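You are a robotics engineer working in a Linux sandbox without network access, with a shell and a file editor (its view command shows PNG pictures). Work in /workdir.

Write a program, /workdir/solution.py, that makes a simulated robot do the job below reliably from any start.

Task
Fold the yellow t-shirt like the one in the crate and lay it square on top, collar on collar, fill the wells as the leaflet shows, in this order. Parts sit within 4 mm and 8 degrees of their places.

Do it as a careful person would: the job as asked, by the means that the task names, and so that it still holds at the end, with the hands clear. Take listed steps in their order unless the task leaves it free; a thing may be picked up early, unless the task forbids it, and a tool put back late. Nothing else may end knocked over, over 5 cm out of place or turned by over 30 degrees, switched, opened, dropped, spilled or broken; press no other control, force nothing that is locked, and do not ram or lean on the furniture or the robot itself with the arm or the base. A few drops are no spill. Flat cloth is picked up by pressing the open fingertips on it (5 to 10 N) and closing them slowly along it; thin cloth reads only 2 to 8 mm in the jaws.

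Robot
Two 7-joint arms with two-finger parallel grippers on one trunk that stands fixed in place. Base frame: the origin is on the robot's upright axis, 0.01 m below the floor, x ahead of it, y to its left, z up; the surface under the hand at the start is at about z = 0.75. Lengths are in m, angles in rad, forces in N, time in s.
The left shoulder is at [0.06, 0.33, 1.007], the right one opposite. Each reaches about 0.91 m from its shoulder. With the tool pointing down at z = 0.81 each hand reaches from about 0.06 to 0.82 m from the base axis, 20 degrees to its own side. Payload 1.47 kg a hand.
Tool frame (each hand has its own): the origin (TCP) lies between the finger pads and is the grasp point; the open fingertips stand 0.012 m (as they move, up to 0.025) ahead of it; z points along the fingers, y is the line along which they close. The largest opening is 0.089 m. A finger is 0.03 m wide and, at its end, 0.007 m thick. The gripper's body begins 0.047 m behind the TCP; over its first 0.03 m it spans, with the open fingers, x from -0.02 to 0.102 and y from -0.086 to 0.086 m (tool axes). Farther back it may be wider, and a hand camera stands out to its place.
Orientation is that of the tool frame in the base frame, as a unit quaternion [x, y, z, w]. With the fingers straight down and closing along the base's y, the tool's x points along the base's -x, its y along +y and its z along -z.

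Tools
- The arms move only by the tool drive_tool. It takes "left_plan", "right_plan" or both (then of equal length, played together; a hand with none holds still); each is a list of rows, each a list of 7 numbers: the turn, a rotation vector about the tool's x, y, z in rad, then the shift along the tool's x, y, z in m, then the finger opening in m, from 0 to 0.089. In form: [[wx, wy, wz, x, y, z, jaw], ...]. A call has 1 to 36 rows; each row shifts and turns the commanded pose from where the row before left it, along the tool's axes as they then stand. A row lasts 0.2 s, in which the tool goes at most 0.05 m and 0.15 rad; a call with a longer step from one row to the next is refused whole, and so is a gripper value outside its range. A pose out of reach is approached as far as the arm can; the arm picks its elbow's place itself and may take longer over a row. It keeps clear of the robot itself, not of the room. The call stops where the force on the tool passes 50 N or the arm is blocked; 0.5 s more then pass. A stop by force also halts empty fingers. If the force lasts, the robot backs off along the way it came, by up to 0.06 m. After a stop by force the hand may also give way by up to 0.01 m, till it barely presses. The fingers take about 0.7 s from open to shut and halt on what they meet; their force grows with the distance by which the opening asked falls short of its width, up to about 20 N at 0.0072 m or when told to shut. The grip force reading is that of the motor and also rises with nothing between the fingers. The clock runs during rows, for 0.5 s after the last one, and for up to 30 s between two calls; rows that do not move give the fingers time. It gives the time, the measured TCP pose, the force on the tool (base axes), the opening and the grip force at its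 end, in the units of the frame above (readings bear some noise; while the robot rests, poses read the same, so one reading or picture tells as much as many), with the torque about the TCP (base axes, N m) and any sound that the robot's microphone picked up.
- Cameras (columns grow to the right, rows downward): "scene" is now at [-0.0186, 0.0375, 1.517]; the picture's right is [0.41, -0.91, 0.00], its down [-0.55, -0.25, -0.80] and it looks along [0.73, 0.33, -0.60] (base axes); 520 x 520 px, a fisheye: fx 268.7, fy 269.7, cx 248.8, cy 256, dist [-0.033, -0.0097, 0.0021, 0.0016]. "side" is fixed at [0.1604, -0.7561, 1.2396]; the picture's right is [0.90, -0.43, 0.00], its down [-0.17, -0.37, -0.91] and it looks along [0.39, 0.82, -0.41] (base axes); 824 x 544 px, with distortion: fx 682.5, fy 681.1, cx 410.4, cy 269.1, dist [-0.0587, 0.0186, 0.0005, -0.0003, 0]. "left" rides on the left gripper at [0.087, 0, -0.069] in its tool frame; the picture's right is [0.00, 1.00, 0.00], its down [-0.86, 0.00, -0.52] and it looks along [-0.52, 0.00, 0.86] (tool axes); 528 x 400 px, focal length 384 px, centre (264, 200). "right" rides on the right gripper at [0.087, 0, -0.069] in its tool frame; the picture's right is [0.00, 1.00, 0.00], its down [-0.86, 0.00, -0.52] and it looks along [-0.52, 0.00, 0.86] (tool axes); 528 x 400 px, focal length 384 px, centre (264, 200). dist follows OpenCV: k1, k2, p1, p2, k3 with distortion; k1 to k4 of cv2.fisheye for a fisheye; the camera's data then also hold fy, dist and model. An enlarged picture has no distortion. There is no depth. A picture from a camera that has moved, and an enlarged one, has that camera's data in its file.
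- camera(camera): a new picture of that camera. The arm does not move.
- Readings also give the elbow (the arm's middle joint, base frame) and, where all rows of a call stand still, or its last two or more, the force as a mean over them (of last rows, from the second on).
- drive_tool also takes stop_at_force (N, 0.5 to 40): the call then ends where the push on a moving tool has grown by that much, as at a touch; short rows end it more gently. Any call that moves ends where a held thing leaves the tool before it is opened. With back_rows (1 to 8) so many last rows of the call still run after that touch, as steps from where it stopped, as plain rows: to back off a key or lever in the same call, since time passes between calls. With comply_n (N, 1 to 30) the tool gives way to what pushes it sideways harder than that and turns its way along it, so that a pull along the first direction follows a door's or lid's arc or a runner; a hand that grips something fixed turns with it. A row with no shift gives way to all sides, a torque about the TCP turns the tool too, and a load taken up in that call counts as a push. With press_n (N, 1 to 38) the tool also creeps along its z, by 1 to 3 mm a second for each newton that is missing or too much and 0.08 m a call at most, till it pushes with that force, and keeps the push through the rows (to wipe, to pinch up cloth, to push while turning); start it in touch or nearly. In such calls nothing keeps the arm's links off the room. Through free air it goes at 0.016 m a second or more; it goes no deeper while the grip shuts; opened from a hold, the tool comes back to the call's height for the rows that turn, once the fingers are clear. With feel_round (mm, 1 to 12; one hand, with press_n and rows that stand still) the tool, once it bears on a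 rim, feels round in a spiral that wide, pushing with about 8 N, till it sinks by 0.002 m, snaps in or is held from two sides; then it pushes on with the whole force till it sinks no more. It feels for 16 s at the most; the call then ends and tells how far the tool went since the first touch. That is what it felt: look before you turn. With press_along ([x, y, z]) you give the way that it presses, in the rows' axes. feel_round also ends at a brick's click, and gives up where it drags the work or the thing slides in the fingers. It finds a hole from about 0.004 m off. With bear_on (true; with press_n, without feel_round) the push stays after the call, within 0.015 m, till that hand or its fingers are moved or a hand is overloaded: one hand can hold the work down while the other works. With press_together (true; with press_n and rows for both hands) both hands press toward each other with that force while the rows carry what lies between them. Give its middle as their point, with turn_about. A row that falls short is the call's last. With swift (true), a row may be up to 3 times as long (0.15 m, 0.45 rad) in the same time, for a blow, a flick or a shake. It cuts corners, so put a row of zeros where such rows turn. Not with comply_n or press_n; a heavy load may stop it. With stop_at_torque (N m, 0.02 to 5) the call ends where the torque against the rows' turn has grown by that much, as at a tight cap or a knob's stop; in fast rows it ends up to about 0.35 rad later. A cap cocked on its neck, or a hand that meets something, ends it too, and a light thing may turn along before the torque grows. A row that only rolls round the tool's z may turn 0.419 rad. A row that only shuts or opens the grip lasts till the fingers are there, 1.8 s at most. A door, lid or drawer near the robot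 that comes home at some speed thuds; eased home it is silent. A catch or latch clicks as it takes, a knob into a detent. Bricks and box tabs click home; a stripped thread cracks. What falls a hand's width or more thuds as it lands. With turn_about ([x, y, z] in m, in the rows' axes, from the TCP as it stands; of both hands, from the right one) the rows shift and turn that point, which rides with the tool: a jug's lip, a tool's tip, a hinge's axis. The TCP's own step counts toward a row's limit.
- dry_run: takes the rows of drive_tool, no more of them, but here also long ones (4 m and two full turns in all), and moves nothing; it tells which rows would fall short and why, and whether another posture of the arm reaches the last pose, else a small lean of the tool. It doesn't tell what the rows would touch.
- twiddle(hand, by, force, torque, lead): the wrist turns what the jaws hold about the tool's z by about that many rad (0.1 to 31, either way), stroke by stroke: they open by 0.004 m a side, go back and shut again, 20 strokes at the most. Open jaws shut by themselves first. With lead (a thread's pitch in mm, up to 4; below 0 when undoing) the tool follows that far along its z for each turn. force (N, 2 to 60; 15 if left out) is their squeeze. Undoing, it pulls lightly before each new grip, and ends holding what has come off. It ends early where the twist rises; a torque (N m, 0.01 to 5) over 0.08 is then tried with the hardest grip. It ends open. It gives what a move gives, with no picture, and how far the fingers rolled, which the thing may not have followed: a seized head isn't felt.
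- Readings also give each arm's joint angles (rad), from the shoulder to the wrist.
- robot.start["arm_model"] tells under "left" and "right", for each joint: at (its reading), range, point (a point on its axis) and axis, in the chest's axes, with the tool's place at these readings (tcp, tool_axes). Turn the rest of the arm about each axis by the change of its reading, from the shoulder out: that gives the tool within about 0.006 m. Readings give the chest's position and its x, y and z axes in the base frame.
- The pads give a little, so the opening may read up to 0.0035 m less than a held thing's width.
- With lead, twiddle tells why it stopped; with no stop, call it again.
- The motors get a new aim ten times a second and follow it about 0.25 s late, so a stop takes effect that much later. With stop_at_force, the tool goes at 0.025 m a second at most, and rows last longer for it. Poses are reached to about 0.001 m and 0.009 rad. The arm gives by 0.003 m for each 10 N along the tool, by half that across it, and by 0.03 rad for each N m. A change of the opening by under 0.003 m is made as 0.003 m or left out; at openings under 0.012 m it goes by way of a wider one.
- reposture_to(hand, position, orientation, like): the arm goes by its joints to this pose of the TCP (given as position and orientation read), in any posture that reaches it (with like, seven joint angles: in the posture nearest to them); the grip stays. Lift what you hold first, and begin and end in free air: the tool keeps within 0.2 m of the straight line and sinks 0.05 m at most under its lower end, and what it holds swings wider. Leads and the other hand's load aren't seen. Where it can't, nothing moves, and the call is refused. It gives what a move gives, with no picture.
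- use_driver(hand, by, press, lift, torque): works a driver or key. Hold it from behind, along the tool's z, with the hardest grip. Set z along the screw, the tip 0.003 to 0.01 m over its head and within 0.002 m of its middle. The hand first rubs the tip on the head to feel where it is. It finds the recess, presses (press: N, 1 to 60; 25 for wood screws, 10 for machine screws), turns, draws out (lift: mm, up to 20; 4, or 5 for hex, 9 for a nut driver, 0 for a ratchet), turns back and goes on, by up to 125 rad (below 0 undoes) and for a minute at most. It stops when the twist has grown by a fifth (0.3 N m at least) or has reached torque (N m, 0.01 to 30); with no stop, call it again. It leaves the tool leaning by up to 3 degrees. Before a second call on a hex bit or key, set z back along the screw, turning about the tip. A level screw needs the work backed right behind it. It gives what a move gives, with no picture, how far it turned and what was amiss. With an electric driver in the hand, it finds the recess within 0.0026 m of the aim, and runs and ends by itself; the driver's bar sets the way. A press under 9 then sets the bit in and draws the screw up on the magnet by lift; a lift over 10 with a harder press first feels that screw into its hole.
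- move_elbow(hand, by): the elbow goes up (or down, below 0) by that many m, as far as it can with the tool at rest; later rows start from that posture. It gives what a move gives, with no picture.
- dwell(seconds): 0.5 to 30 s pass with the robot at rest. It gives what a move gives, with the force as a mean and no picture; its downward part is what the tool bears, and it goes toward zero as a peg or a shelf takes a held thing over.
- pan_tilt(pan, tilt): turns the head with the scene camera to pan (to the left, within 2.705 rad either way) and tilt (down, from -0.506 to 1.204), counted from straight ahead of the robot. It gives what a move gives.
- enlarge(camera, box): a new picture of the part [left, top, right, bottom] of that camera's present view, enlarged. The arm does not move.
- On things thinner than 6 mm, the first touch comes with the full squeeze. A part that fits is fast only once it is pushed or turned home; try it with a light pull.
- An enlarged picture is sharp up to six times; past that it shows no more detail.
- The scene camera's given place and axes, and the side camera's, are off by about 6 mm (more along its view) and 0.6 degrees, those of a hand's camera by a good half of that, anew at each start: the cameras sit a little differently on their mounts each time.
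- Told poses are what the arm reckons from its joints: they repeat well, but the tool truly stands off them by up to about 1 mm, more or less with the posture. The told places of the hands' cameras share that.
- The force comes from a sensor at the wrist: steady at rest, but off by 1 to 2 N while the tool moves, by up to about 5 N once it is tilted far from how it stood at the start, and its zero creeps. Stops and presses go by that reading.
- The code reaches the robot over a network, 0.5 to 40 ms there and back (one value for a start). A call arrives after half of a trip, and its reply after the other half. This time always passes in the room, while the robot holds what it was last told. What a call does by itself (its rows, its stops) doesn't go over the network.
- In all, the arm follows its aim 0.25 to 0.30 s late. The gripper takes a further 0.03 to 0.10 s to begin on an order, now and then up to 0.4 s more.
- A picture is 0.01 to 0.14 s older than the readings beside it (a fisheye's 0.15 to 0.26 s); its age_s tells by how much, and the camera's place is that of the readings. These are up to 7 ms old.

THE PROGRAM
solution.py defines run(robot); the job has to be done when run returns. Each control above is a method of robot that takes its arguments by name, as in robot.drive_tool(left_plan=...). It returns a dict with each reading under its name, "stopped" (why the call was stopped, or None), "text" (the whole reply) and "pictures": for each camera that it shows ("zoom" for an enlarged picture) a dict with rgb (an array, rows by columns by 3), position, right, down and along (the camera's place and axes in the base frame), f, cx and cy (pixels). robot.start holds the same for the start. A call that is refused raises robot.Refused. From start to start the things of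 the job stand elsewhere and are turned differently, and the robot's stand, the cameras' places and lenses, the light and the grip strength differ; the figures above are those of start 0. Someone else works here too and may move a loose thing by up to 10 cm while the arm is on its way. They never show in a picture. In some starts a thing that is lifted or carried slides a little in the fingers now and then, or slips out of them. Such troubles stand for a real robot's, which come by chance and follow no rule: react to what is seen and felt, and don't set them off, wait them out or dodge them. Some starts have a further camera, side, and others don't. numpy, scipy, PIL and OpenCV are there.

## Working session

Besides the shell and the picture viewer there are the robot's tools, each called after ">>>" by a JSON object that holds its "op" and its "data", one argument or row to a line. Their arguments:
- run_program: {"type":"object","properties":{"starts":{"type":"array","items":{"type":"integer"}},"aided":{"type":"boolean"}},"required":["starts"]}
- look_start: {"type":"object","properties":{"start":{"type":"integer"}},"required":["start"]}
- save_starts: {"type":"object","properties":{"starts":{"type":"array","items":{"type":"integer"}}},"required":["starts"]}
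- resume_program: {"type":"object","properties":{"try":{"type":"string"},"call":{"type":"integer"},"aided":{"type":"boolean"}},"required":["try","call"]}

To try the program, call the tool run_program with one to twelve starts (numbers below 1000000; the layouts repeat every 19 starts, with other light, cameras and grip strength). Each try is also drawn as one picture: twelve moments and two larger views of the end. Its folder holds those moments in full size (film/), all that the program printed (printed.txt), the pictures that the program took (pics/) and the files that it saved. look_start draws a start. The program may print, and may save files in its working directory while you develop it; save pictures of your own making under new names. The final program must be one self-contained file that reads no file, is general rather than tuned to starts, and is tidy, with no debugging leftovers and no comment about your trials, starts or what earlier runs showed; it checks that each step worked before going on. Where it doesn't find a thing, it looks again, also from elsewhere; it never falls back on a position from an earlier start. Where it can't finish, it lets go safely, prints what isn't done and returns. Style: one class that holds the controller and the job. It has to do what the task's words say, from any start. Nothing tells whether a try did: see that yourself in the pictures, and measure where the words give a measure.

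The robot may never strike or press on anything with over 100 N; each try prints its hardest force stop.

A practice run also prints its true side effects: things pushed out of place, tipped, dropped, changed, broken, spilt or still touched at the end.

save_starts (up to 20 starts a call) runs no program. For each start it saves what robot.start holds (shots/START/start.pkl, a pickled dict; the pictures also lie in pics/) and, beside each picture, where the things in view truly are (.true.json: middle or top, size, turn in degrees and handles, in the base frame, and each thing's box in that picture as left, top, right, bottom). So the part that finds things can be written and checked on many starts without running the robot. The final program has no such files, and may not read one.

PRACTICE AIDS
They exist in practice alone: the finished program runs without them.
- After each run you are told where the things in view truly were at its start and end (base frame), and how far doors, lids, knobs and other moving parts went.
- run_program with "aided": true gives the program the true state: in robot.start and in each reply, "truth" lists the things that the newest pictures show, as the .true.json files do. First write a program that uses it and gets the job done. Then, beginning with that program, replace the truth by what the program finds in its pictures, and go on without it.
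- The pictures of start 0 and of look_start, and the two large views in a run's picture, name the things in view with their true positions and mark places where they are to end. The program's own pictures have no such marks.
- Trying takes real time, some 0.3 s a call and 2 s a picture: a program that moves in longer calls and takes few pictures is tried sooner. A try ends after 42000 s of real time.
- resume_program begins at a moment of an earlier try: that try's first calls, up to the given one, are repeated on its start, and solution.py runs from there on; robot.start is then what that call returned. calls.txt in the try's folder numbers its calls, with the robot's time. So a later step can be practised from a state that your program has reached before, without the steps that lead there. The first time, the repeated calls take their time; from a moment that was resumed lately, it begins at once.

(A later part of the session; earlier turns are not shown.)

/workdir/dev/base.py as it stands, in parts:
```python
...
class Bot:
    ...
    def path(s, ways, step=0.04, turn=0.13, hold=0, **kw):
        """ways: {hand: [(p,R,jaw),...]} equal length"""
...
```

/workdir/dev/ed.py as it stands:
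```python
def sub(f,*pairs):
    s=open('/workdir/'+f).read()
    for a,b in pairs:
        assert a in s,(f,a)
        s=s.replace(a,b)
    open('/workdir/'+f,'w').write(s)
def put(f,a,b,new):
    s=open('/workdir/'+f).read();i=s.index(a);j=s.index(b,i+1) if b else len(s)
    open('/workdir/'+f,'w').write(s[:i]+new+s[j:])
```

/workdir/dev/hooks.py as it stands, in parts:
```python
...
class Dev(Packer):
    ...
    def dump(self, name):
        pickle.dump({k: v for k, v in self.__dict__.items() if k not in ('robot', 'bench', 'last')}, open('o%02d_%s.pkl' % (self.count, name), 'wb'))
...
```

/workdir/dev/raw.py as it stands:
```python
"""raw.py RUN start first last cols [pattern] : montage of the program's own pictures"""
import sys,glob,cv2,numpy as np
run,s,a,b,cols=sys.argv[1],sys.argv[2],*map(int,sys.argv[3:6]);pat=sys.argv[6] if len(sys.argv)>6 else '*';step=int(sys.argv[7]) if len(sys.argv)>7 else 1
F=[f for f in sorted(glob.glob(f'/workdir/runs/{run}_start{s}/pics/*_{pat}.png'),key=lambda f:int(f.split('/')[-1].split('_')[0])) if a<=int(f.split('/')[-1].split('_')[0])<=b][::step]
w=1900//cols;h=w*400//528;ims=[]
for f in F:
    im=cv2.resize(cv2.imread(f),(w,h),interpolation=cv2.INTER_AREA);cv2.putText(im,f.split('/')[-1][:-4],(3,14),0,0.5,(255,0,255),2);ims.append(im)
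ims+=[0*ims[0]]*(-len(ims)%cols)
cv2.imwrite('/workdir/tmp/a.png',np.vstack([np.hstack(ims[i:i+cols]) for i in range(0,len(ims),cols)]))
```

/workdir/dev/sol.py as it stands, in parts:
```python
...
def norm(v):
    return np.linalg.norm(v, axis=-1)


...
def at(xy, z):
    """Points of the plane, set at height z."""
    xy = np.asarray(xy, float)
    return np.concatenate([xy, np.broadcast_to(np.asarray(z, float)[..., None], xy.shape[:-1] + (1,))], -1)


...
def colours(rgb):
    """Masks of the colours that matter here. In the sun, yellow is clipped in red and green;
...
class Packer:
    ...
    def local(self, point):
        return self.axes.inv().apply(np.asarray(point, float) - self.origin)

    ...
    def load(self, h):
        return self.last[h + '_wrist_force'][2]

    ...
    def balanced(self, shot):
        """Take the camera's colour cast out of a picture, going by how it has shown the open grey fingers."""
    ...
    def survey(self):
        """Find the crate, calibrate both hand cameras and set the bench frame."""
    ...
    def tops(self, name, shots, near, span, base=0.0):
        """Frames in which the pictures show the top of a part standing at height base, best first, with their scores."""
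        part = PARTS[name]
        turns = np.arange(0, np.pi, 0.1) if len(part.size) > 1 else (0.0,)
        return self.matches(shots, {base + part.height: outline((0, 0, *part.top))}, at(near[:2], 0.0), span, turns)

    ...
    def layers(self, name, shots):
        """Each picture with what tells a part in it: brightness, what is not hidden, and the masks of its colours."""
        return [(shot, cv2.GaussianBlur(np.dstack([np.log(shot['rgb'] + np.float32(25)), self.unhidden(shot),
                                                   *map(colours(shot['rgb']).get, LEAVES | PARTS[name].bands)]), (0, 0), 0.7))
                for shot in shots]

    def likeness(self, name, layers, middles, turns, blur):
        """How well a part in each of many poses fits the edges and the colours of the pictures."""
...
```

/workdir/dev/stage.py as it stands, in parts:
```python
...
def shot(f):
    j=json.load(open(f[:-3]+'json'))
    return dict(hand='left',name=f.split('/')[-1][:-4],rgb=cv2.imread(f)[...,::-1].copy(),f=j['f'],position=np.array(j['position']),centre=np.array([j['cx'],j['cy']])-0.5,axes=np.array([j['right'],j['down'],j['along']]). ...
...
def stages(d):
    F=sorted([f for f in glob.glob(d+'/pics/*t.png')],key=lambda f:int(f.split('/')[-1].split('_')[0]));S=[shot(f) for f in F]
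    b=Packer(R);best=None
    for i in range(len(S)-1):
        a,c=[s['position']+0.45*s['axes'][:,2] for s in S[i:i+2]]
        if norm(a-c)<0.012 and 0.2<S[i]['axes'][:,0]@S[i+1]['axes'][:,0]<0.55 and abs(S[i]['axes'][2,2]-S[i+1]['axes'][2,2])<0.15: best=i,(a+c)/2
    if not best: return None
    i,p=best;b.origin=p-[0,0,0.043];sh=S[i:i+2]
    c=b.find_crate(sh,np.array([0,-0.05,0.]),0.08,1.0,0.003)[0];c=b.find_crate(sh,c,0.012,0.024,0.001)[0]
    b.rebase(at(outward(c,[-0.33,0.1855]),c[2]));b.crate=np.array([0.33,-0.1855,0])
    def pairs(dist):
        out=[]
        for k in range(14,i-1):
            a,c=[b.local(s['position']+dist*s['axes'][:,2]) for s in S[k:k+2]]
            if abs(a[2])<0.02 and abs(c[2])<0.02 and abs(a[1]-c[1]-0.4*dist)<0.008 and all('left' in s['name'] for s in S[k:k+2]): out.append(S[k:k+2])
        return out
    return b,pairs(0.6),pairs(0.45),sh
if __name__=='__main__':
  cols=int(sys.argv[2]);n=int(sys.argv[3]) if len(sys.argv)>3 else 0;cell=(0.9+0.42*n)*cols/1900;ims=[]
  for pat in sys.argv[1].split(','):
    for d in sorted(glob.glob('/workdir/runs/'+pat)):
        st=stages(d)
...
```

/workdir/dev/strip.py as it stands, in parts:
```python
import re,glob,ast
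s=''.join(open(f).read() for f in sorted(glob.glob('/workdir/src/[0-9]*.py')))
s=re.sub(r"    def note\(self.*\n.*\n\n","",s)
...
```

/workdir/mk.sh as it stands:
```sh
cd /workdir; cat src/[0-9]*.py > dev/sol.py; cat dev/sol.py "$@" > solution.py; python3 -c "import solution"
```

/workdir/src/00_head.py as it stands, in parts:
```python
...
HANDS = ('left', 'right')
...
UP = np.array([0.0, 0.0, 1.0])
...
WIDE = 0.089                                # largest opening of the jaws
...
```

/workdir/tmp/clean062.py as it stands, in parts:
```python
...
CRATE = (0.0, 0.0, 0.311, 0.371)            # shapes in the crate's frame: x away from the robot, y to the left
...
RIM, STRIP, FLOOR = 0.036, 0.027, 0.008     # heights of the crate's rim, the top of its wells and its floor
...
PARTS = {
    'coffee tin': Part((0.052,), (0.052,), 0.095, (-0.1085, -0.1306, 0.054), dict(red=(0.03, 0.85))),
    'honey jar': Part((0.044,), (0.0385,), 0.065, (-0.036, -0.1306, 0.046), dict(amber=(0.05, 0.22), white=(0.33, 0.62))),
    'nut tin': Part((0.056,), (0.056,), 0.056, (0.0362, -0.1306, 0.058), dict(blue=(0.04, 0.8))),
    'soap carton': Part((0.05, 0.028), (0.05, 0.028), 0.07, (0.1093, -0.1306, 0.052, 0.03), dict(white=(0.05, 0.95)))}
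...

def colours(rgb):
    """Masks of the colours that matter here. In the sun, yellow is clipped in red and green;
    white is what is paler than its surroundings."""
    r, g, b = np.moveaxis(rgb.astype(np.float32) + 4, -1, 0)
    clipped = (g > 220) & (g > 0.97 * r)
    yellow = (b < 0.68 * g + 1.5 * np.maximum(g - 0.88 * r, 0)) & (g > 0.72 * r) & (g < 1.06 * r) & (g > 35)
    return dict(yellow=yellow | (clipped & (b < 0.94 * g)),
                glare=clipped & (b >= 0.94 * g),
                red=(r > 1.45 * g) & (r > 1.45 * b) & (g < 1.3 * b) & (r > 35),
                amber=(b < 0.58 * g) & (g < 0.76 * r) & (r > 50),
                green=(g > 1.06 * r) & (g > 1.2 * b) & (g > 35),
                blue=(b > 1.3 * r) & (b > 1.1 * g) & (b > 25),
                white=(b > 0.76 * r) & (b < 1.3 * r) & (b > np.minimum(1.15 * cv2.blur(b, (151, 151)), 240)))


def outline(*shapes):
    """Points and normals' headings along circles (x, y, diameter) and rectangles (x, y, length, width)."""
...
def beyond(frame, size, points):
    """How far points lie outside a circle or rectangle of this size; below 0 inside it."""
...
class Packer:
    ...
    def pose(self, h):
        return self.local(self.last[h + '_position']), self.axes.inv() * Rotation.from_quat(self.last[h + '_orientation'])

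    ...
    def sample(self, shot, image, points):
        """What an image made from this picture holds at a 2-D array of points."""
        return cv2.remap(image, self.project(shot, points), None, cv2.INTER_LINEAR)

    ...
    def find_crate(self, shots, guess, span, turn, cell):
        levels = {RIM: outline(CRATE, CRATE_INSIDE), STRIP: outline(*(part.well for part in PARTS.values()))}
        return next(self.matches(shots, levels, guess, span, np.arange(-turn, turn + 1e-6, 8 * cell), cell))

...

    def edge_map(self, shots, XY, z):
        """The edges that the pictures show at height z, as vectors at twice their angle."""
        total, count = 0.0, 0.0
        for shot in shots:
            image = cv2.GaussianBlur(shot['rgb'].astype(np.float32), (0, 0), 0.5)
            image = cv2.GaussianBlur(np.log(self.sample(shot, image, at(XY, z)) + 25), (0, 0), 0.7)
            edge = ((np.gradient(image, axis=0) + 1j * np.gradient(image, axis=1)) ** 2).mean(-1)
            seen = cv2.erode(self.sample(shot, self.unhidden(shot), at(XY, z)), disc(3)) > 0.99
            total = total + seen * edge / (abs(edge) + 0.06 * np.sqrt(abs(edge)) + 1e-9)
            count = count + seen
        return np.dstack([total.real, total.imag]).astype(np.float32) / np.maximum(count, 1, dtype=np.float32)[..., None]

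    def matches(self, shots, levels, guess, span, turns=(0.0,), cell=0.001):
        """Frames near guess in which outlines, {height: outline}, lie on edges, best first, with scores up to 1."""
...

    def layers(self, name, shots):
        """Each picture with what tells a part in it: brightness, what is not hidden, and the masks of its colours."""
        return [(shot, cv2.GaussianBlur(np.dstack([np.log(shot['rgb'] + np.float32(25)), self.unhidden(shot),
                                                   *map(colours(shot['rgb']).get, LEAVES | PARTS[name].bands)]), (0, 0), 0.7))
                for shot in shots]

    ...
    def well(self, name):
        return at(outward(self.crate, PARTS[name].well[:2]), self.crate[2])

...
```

```bash
cd /workdir; python dev/meas.py '062_start303[679],062_start304*' 6
```

```text
          L     W    bL    bW   far  near  left right  fill    oF    oN    oL    oR    sW s-.15 s-.05  s.03   s.1   s.2    pL    pW
 3036   247   226   233   218   124  -123   114  -112   915    12     2     2     6   181   176   186   184   158   128   239   199
 3037   256   232   234   221   128  -128   121  -111   884    14     8     4     7   187   184   192   176   158   130   239   209
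 3039   240   234   227   228   123  -117   116  -118   921    12     1     4     2   190   180   198   196   172   124   235   201
 3040   247   215   236   207   119  -128   110  -105   920     4     7     5     3   192   187   197   193   172   144   225   198
 3041   248   237   228   220   117  -131   111  -126   888     8    12    11     6   192   182   196   194   176   152   228   197
 3042   241   226   235   215   124  -117   109  -117   934     4     2     6     5   187   184   190   188   174   134   220   195
 3043   248   238   231   223   129  -119   112  -126   898    14     3     3    12   187   176   194   186   167   130   232   196Traceback (most recent call last):
  File "/workdir/dev/meas.py", line 36, in <module>
    for nm,x in(('s-.15',-0.15),('s-.05',-0.05),('s.03',0.03),('s.1',0.1),('s.2',0.2)): M[nm]=np.ptp(q[abs(q[:,0]-x)<0.004,1])
                                                                                              ~~~~~~^^^^^^^^^^^^^^^^^^^^^^^^^^
    return _methods._ptp(a, axis=axis, out=out, **kwargs)
           ~~~~~~~~~~~~~^^^^^^^^^^^^^^^^^^^^^^^^^^^^^^^^^
    umr_maximum(a, axis, None, out, keepdims),
    ~~~~~~~~~~~^^^^^^^^^^^^^^^^^^^^^^^^^^^^^^
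ValueError: zero-size array to reduction operation maximum which has no identity
```

View /workdir/tmp/a.png

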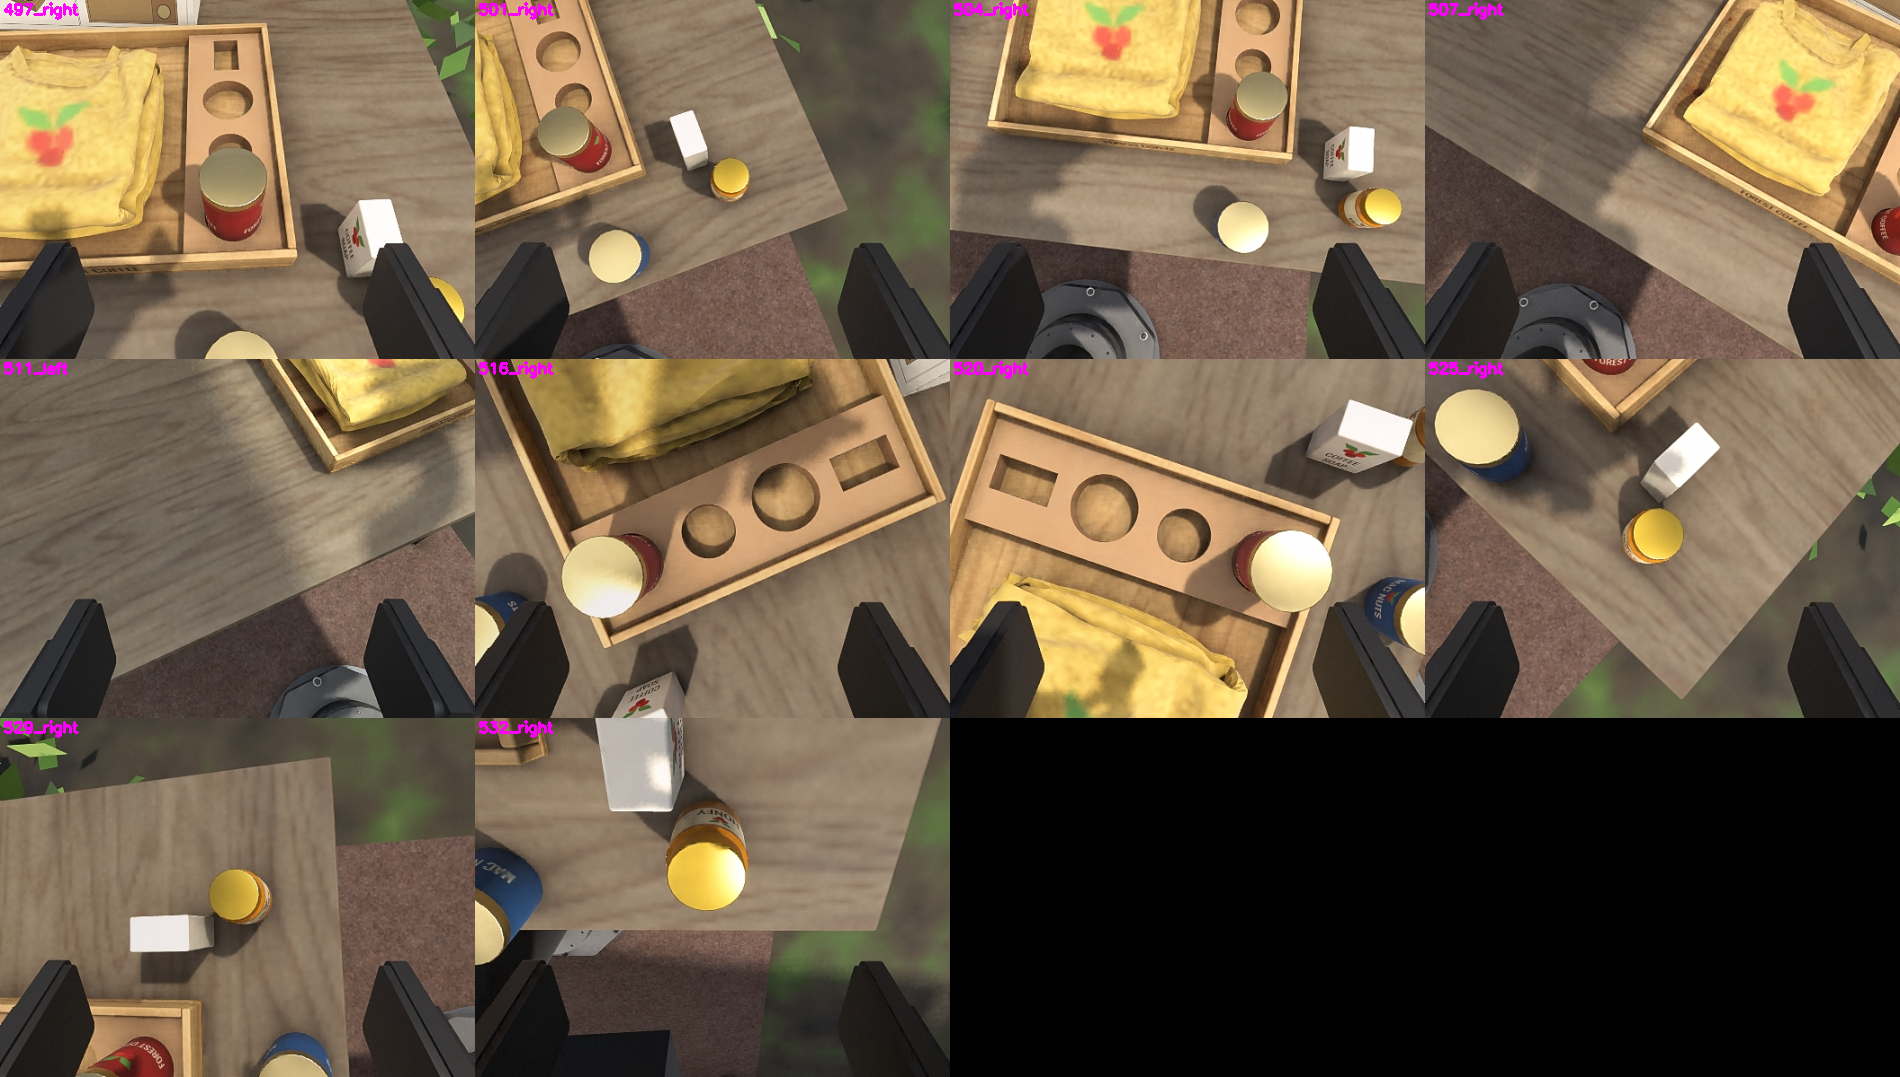

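```bash
cd /workdir && sed -i 's/M\[nm\]=np.ptp(q\[abs(q\[:,0\]-x)<0.004,1\])/M[nm]=np.ptp(np.append(q[abs(q[:,0]-x)<0.004,1],0))/' dev/meas.py && rm -f tmp/a.png && python dev/meas.py '062_start303[679],062_start304*' 6 && cp tmp/a.png tmp/b.png && python dev/stage.py '062_start303[679],062_start304*' 3
```

```text
          L     W    bL    bW   far  near  left right  fill    oF    oN    oL    oR    sW s-.15 s-.05  s.03   s.1   s.2    pL    pW
 3036   247   226   233   218   124  -123   114  -112   915    12     2     2     6   181   176   186   184   158   128   239   199
 3037   256   232   234   221   128  -128   121  -111   884    14     8     4     7   187   184   192   176   158   130   239   209
 3039   240   234   227   228   123  -117   116  -118   921    12     1     4     2   190   180   198   196   172   124   235   201
 3040   247   215   236   207   119  -128   110  -105   920     4     7     5     3   192   187   197   193   172   144   225   198
 3041   248   237   228   220   117  -131   111  -126   888     8    12    11     6   192   182   196   194   176   152   228   197
 3042   241   226   235   215   124  -117   109  -117   934     4     2     6     5   187   184   190   188   174   134   220   195
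 3043   248   238   231   223   129  -119   112  -126   898    14     3     3    12   187   176   194   186   167   130   232   196
 3044   261   232   238   228   142  -119   111  -121   891    22     1     2     2   188   166   190   194   186     0   226   201
 3045   249   230   231   215   125  -124   114  -116   894    14     4     4    11   182   176   188   182   160   130   232   196
 3046   243   235   232   223   123  -120   113  -122   919    10     1     4     8   188   182   194   186   170   138   220   203
 3047   242   208   227   197   132  -110    93  -115   890    14     1     2     9   178   178   182   172   162   140   225   186
 mean   247   228   232   218   126  -121   111  -117   905    12     4     4     6   187   179   192   186   169   123   229   198
   sd     6     9     3     9     6     6     7     6    16     5     3     2     3     4     5     5     7     8    40     7     6
```

View /workdir/tmp/a.png

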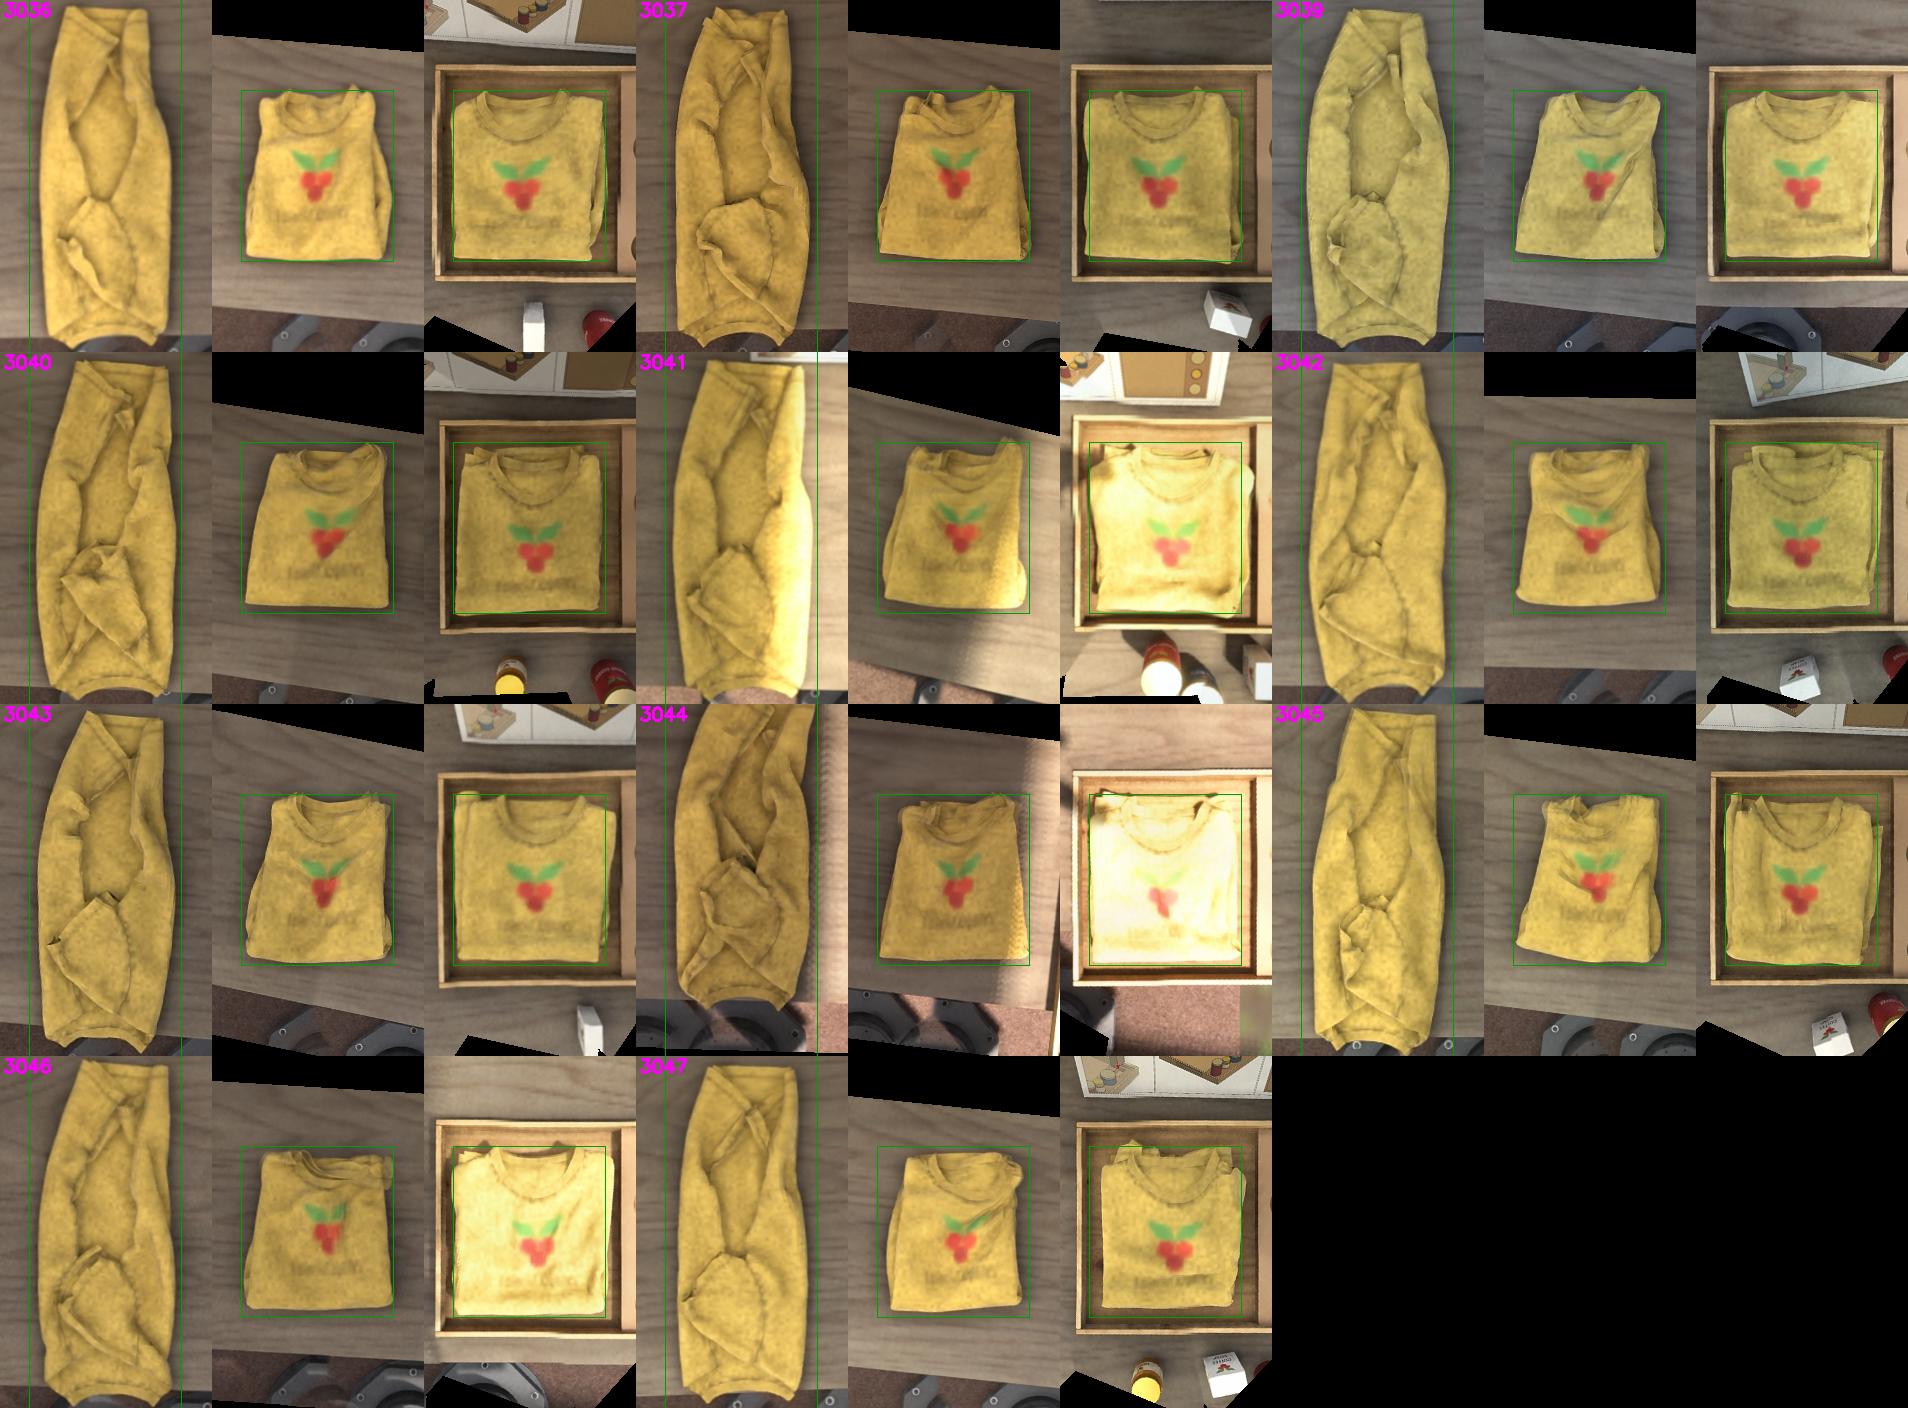

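```bash
cd /workdir && python dev/raw.py 062 3038 50 190 6
```

```text
(no output)
```

View /workdir/tmp/a.png

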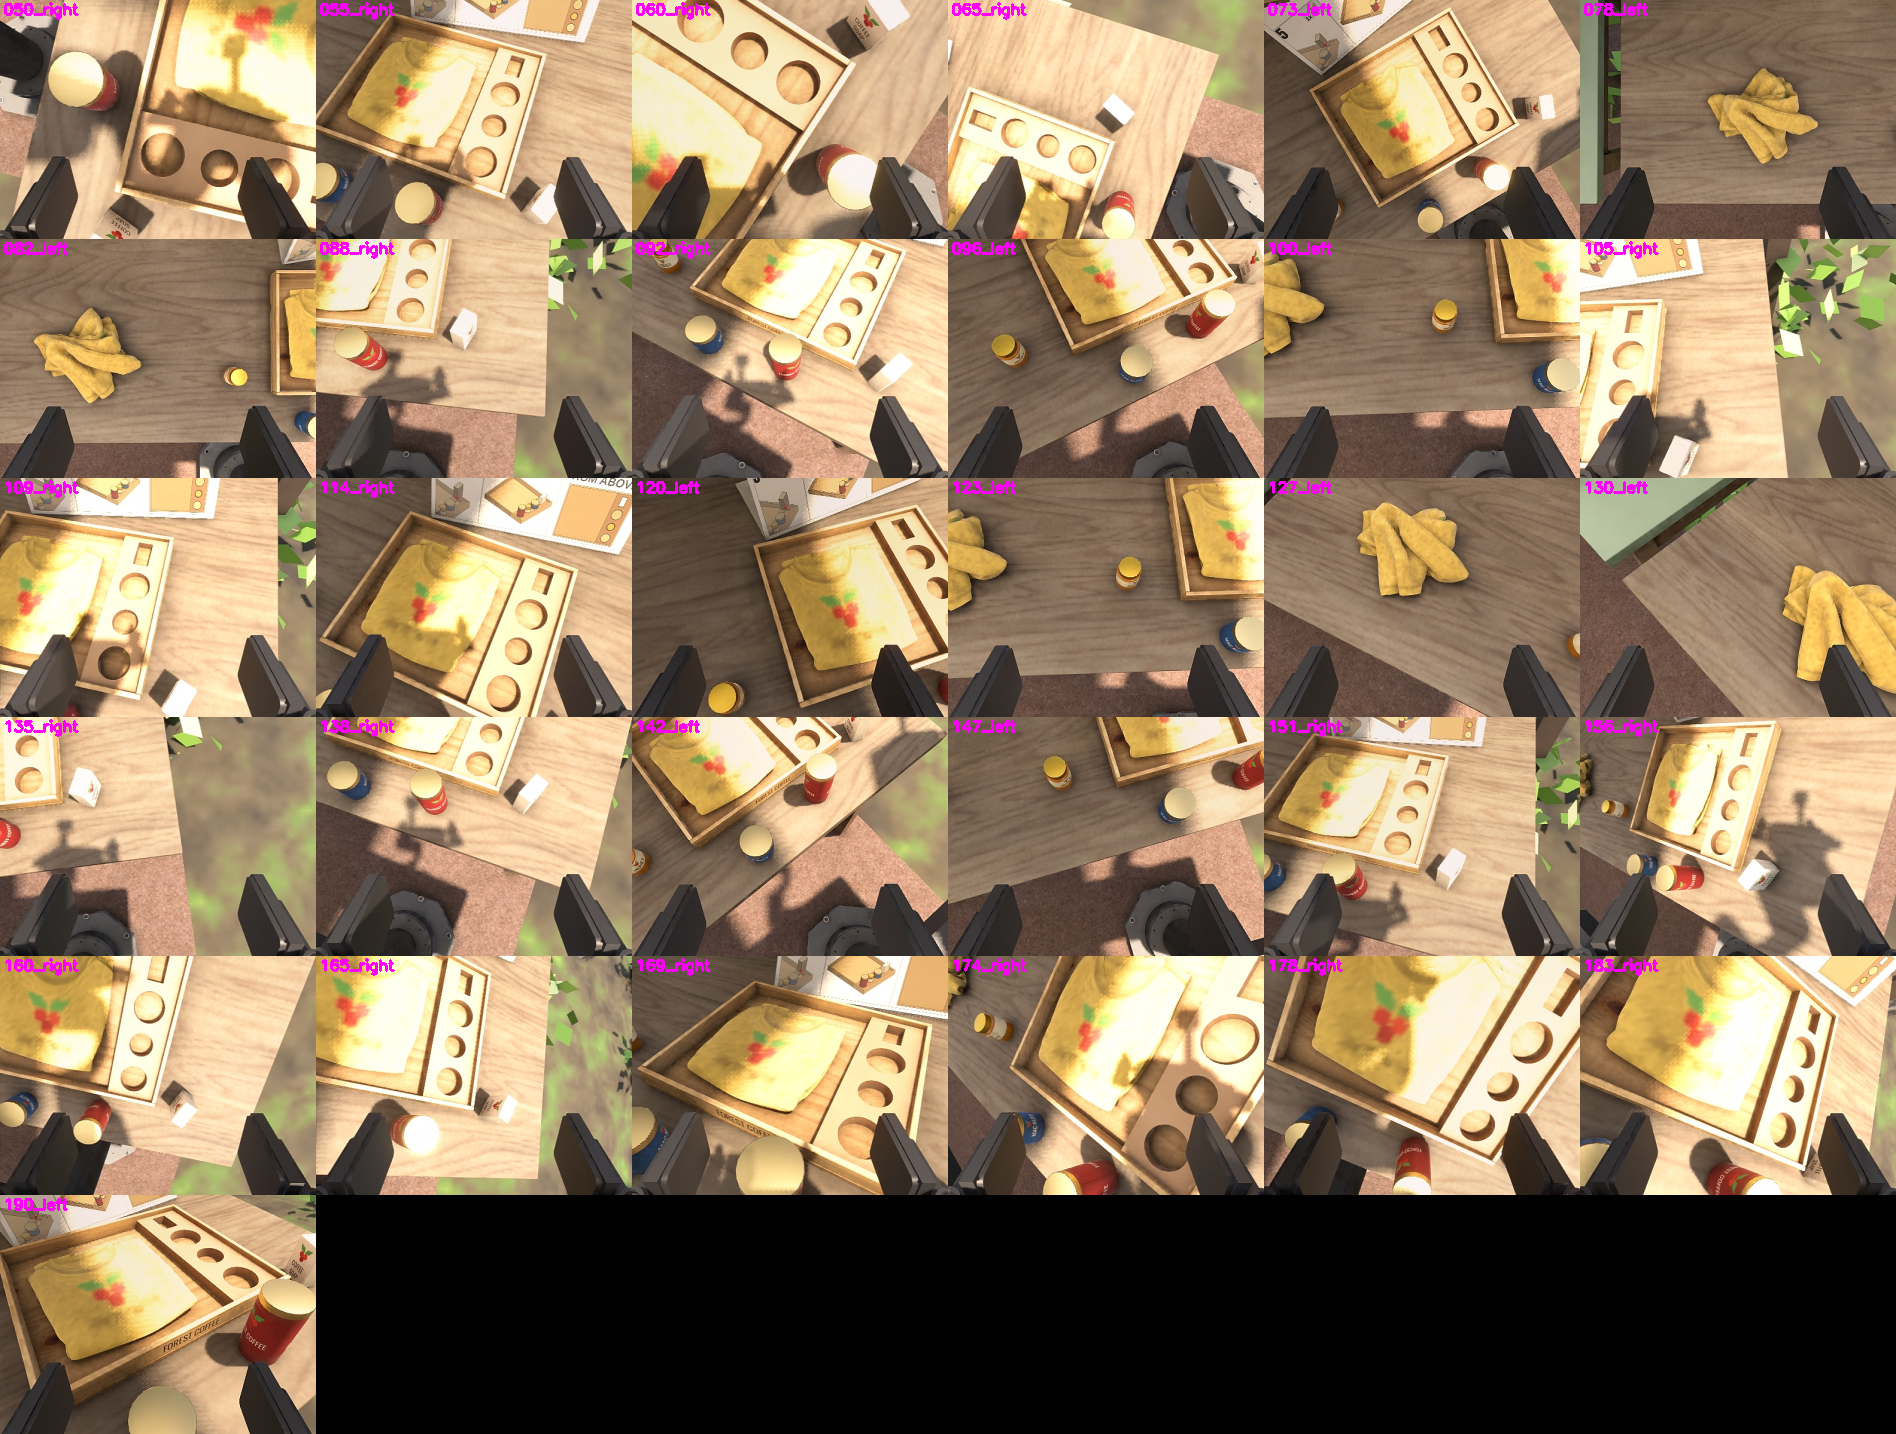

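```bash
cd /workdir && nproc && cat > dev/replay.py <<'E'
"""replay(dir): a Packer that has redone the survey on a clean run's pictures (cached); b.S = all balanced shots, b.i = next index"""
import sys,glob,os,pickle
sys.path.insert(0,'/workdir/dev')
from stage import *
class Replay(Packer):
    V={}
    def note(self,*a): pass
    def snap(self,*a): pass
    def park(self,*h): pass
    def look(self,h,*a,**k):
        s=self.S[self.i];self.i+=1
        assert s['hand']==h,(s['name'],h)
        return s
def replay(d,most=260):
    b=Replay(R);d='/workdir/runs/'+d.split('/')[-1]
    F=sorted(glob.glob(d+'/pics/*t.png'),key=lambda f:int(f.split('/')[-1].split('_')[0]))
    F=[f for f in F if int(f.split('/')[-1].split('_')[0])>0][:most];b.S=[]
    for n,f in enumerate(F):
        s=shot(f);s['hand']=s['name'].split('_')[1];b.jaw={h:WIDE if n<24 else 0 for h in HANDS};b.S.append(b.balanced(s))
    b.i=0;c='/workdir/tmp/rp_'+d.split('/')[-1]+'.pkl'
    if os.path.exists(c): b.__dict__.update(pickle.load(open(c,'rb')))
    else:
        b.survey();pickle.dump({k:getattr(b,k) for k in('origin','axes','mount','crate','i')},open(c,'wb'))
    return b
def one(d):
    cv2.setNumThreads(1)
    try: b=replay(d,30);return d[-13:],b.i,np.round(b.crate,3)
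    except Exception as e: return d,repr(e)
if __name__=='__main__':
    from multiprocessing import Pool
    D=[d for p in sys.argv[1].split(',') for d in sorted(glob.glob('/workdir/runs/'+p))]
    for r in Pool(4).imap(one,D): print(*r,flush=True)
E
time OMP_NUM_THREADS=1 python dev/replay.py '062_*' 
```

```text
2
062_start3036 14 [ 0.284 -0.184  0.002]
062_start3037 14 [ 0.283 -0.187  0.002]
062_start3038 14 [ 0.283 -0.185  0.003]
062_start3039 14 [ 0.283 -0.183  0.002]
062_start3040 14 [ 0.283 -0.183  0.003]
062_start3041 14 [ 0.285 -0.168  0.002]
062_start3042 14 [ 0.283 -0.186  0.003]
062_start3043 14 [ 0.285 -0.19   0.001]
062_start3044 17 [ 0.284 -0.189  0.004]
062_start3045 14 [ 0.283 -0.187 -0.001]
062_start3046 15 [ 0.284 -0.19   0.001]
062_start3047 14 [ 0.284 -0.19   0.003]
real	0m53.890s
user	1m35.610s
sys	0m5.319s
```

```bash
cd /workdir; OMP_NUM_THREADS=1 python dev/replay.py '060_*,061_*,052_*,047_*' | awk '{printf "%s %s; ", $1, $2}'; cat > dev/soap.py <<'E'
import sys
sys.path.insert(0,'/workdir/dev')
from replay import *
b=replay('062_start3038',60)
true=b.local([0.568,-0.242,0.778]);print(true)
i=b.i+2
for k in (0,0.5,0.7,0.8):
  def ex(s): 
    v=s['rgb'].astype(np.float32);return dict(s,rgb=v/(1-k*(v/255)**4))
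  for x,ys,sh in ((0.1,(-0.45,0.15),b.S[i:i+4]),(0.32,(-0.52,-0.04),b.S[i+4:i+8]),(0.04,(-0.55,0.05),b.S[i+11:i+15])):
    name='soap carton';E=[ex(s) for s in sh]
    fr,sc=map(np.array,zip(*islice(b.tops(name,E,[x+0.06,np.mean(ys)],(0.2,np.ptp(ys)/2+0.15)),12)))
    L=b.layers(name,sh)
    for (s,im),e in zip(L,E): im[...,:3]=cv2.GaussianBlur(np.log(e['rgb']+25),(0,0),0.7)
    lk=b.likeness(name,L,at(fr[:,:2],0.035),Rotation.from_rotvec(fr[:,2:]*UP),0.003)
    t=norm(fr[:,:2]-true[:2])<0.005
    print(k,x,'true rank',np.flatnonzero(t),sc[t].round(3),lk[t].round(3),(sc*lk)[t].round(3),'false',(sc*lk)[~t].max().round(3),fr[~t][(sc*lk)[~t].argmax()].round(3))
im=np.hstack([b.S[i]['rgb'][80:220,170:320],b.S[i+1]['rgb'][150:290,360:510],b.S[i+11]['rgb'][40:180,70:220],b.S[i+12]['rgb'][60:200,280:430]])
w=np.hstack([colours(b.S[i+n]['rgb'])['white'][a:a+140,c:c+150] for n,a,c in((0,80,170),(1,150,360),(11,40,70),(12,60,280))])
cv2.imwrite('/workdir/tmp/a.png',cv2.resize(np.vstack([im[...,::-1],np.dstack([w*np.uint8(255)]*3)]),None,fx=3,fy=3,interpolation=cv2.INTER_NEAREST))
print(im[60,80],im[60,120],im[90,70])
E
python dev/soap.py
```

```text
060_start3012 14; 060_start3013 14; 060_start3014 14; 060_start3015 15; 060_start3016 14; 060_start3017 14; 060_start3018 14; 060_start3019 14; 060_start3020 14; 060_start3021 14; 060_start3022 14; 060_start3023 14; 061_start3024 14; 061_start3025 15; 061_start3026 14; 061_start3027 15; 061_start3028 14; 061_start3029 14; 061_start3030 14; 061_start3031 14; 061_start3032 14; 061_start3033 14; 061_start3034 14; 061_start3035 14; 052_start3000 14; 052_start3001 14; 052_start3002 14; 052_start3003 14; 052_start3004 14; 052_start3005 14; 052_start3006 17; 052_start3007 14; 052_start3008 15; 052_start3009 14; 052_start3010 14; 052_start3011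 14; 047_start2000 14; 047_start2001 15; 047_start2002 14; 047_start2003 14; 047_start2004 14; 047_start2005 14; 047_start2006 14; 047_start2007 14; 047_start2008 14; 047_start2009 14; 047_start2010 14; 047_start2011 14; [ 0.14163621 -0.42659102  0.03623666]
0 0.1 true rank [6] [0.401] [0.106] [0.043] false 0.025 [ 0.352 -0.346  0.014]
0 0.32 true rank [] [] [] [] false 0.011 [ 0.552 -0.016  0.186]
0 0.04 true rank [1] [0.403] [0.099] [0.04] false 0.005 [ 0.021 -0.572 -0.014]
0.5 0.1 true rank [1] [0.618] [0.219] [0.135] false 0.049 [ 0.352 -0.346  0.014]
0.5 0.32 true rank [] [] [] [] false 0.013 [ 0.552 -0.015  0.186]
0.5 0.04 true rank [0] [0.605] [0.204] [0.123] false 0.018 [ 0.126 -0.434  1.171]
0.7 0.1 true rank [1] [0.694] [0.269] [0.187] false 0.068 [ 0.352 -0.346  0.029]
0.7 0.32 true rank [] [] [] [] false 0.014 [ 0.552 -0.015  0.186]
0.7 0.04 true rank [0] [0.671] [0.255] [0.171] false 0.027 [ 0.126 -0.434  1.157]
0.8 0.1 true rank [1] [0.733] [0.297] [0.217] false 0.08 [ 0.352 -0.346  0.029]
0.8 0.32 true rank [] [] [] [] false 0.014 [ 0.552 -0.015  0.186]
0.8 0.04 true rank [0] [0.704] [0.284] [0.2] false 0.03 [ 0.133 -0.415  1.229]
[250 244 255] [235 209 183] [228 207 185]
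```

View /workdir/tmp/a.png

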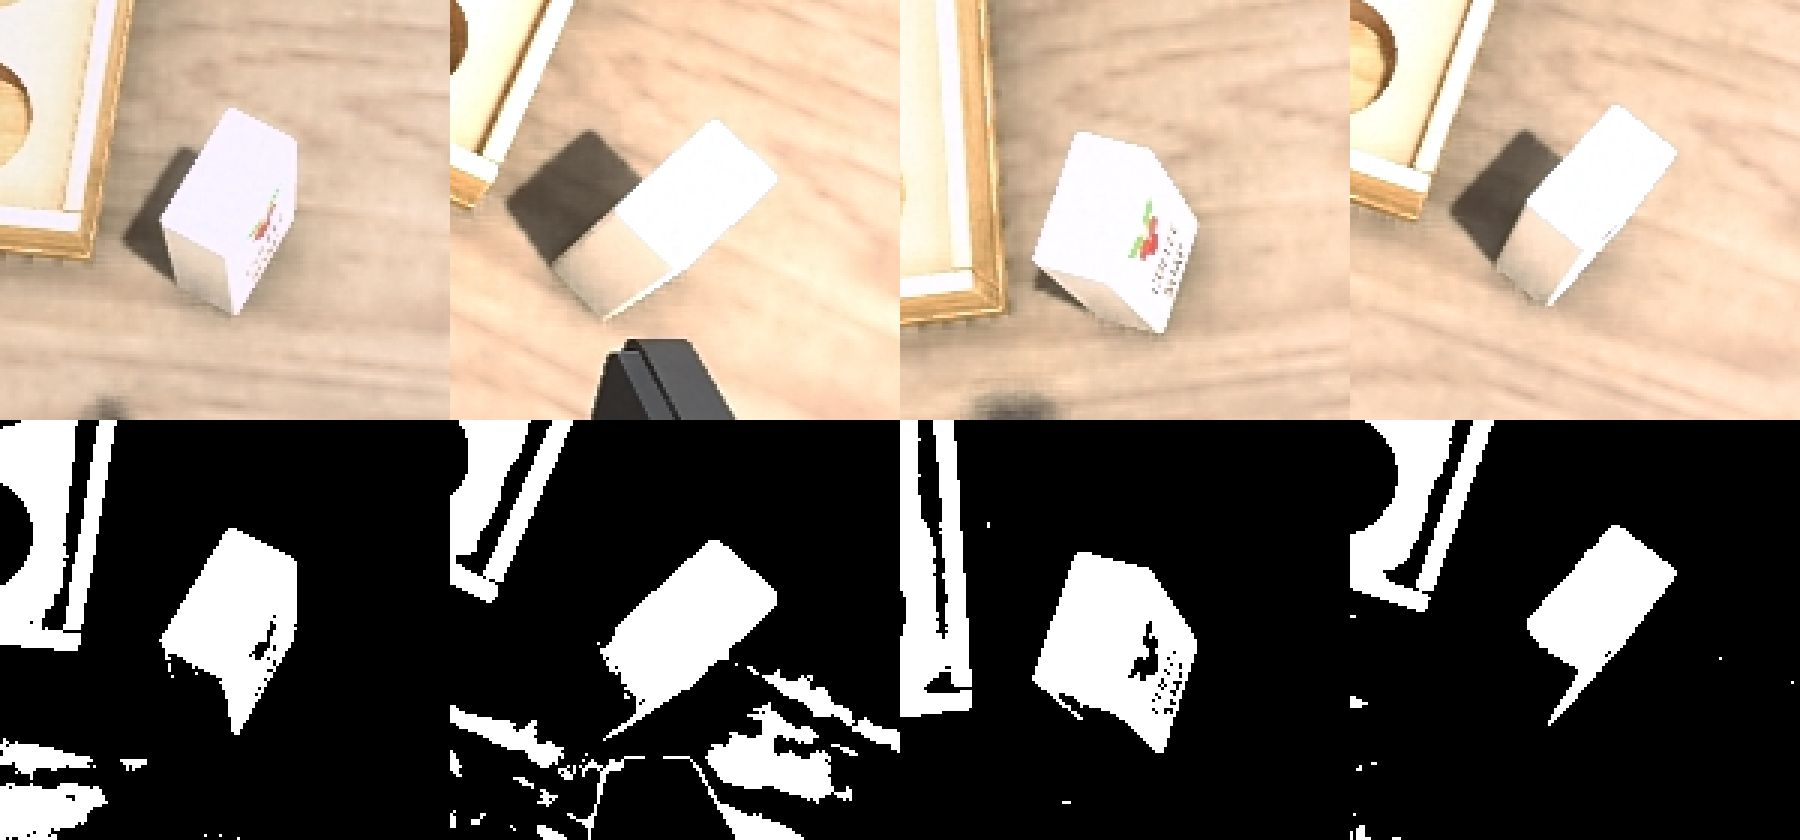

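```bash
cd /workdir && cat > tmp/e.py <<'E'
import sys,glob;sys.path.insert(0,'/workdir/dev')
from ed import *
import re
def where(t): return [f[9:] for f in sorted(glob.glob('/workdir/src/[0-9]*.py')) if t in open(f).read()][0]
sub(where('def colours'),('def colours(rgb):','''def lightness(rgb):
    """Levels on a scale on which edges count alike in the shade and in the sun, where the camera flattens them."""
    rgb = rgb.astype(np.float32)
    return np.log(rgb / (1 - KK[0] * (rgb / 255) ** 4) + 25)


KK = [0.6]
def colours(rgb):'''))
sub(where('def edge_map'),("np.log(self.sample(shot, image, at(XY, z)) + 25)","lightness(self.sample(shot, image, at(XY, z)))"))
sub(where('def layers'),("np.log(shot['rgb'] + np.float32(25))","lightness(shot['rgb'])"))
E
python tmp/e.py; sh mk.sh; cp tmp/clean062.py solution.py; cat > dev/cmpk.py <<'E'
import sys
sys.path.insert(0,'/workdir/dev')
from replay import *
def one(d):
    cv2.setNumThreads(1)
    b=replay(d,400 if '3038' not in d and '3043' not in d else 40);i=b.i+2;sh=b.S[i:i+4];out=dict(d=d[-4:],stock={},close=[],crate=[])
    for k in (0,0.6):
        KK[0]=k;f,s=b.find_crate([b.S[b.i-1]],b.crate,0.012,0.024,0.001);out['crate'].append((*f,s))
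        for name in PARTS:
            fr,sc=map(np.array,zip(*islice(b.tops(name,sh,[0.16,-0.15],(0.2,0.45)),12)))
            lk=sc*b.likeness(name,b.layers(name,sh),at(fr[:,:2],PARTS[name].height/2),Rotation.from_rotvec(fr[:,2:]*UP),0.003)
            j=lk.argmax();far=(norm(fr[:,:2]-fr[j,:2])>0.04)&(beyond(b.crate,CRATE[2:],fr[:,:2])>0)
            out['stock'][name,k]=(*fr[j],sc[j],lk[j],lk[far].max(initial=0))
    for n in range(i+4,len(b.S)-1):
        two=b.S[n:n+2]
        for dist in (0.27,0.3):
            a,c=[b.local(s['position']+dist*s['axes'][:,2]) for s in two]
            if norm(a-c)<0.006 and two[0]['axes'][:,0]@two[1]['axes'][:,0]<-0.5:
                res=[]
                for k in (0,0.6):
                    KK[0]=k
                    if dist==0.27:
                        name=min(PARTS,key=lambda m:abs(PARTS[m].height-(a+c)[2]/2));f,s=next(b.tops(name,two,a,0.02))
                    else:
                        if k==0: name=max(PARTS,key=lambda m:next(b.matches(two,{STRIP:outline((0,0,*PARTS[m].well[2:]))},at(a[:2],0.),0.01,cell=0.001))[1])
                        f,s=next(b.matches(two,{STRIP:outline((0,0,*PARTS[name].well[2:]))},at(a[:2],0.),0.01,cell=0.0007))
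                    res.append((*f,s))
                out['close'].append((dist,name,res))
    return out
from multiprocessing import Pool
D=[d for p in '062_*,061_*,060_*,052_*,047_*'.split(',') for d in sorted(glob.glob('/workdir/runs/'+p))]
pickle.dump(Pool(2).map(one,D,1),open('/workdir/tmp/cmpk.pkl','wb'))
E
(OMP_NUM_THREADS=1 python dev/cmpk.py > tmp/cmpk.log 2>&1 &) ; ls runs/062_start3043/pics/*.png | sed 's/.*\///;s/.png//' | sort -n | sed -n '55,90p' | tr '\n' ' '; python dev/raw.py 062 3043 415 500 5
```

```text
378_left 379_right 389_left 394_left 400_right 416_right 422_left 426_left 443_right 446_right 450_right 465_right 481_right 485_right 489_right 494_right 498_right 501_right 513_right 517_right 521_right 524_right 528_left 533_right 537_right 541_right 545_right 550_left 553_left 556_left 561_right 564_right 567_right 571_left 576_right 580_right 
```

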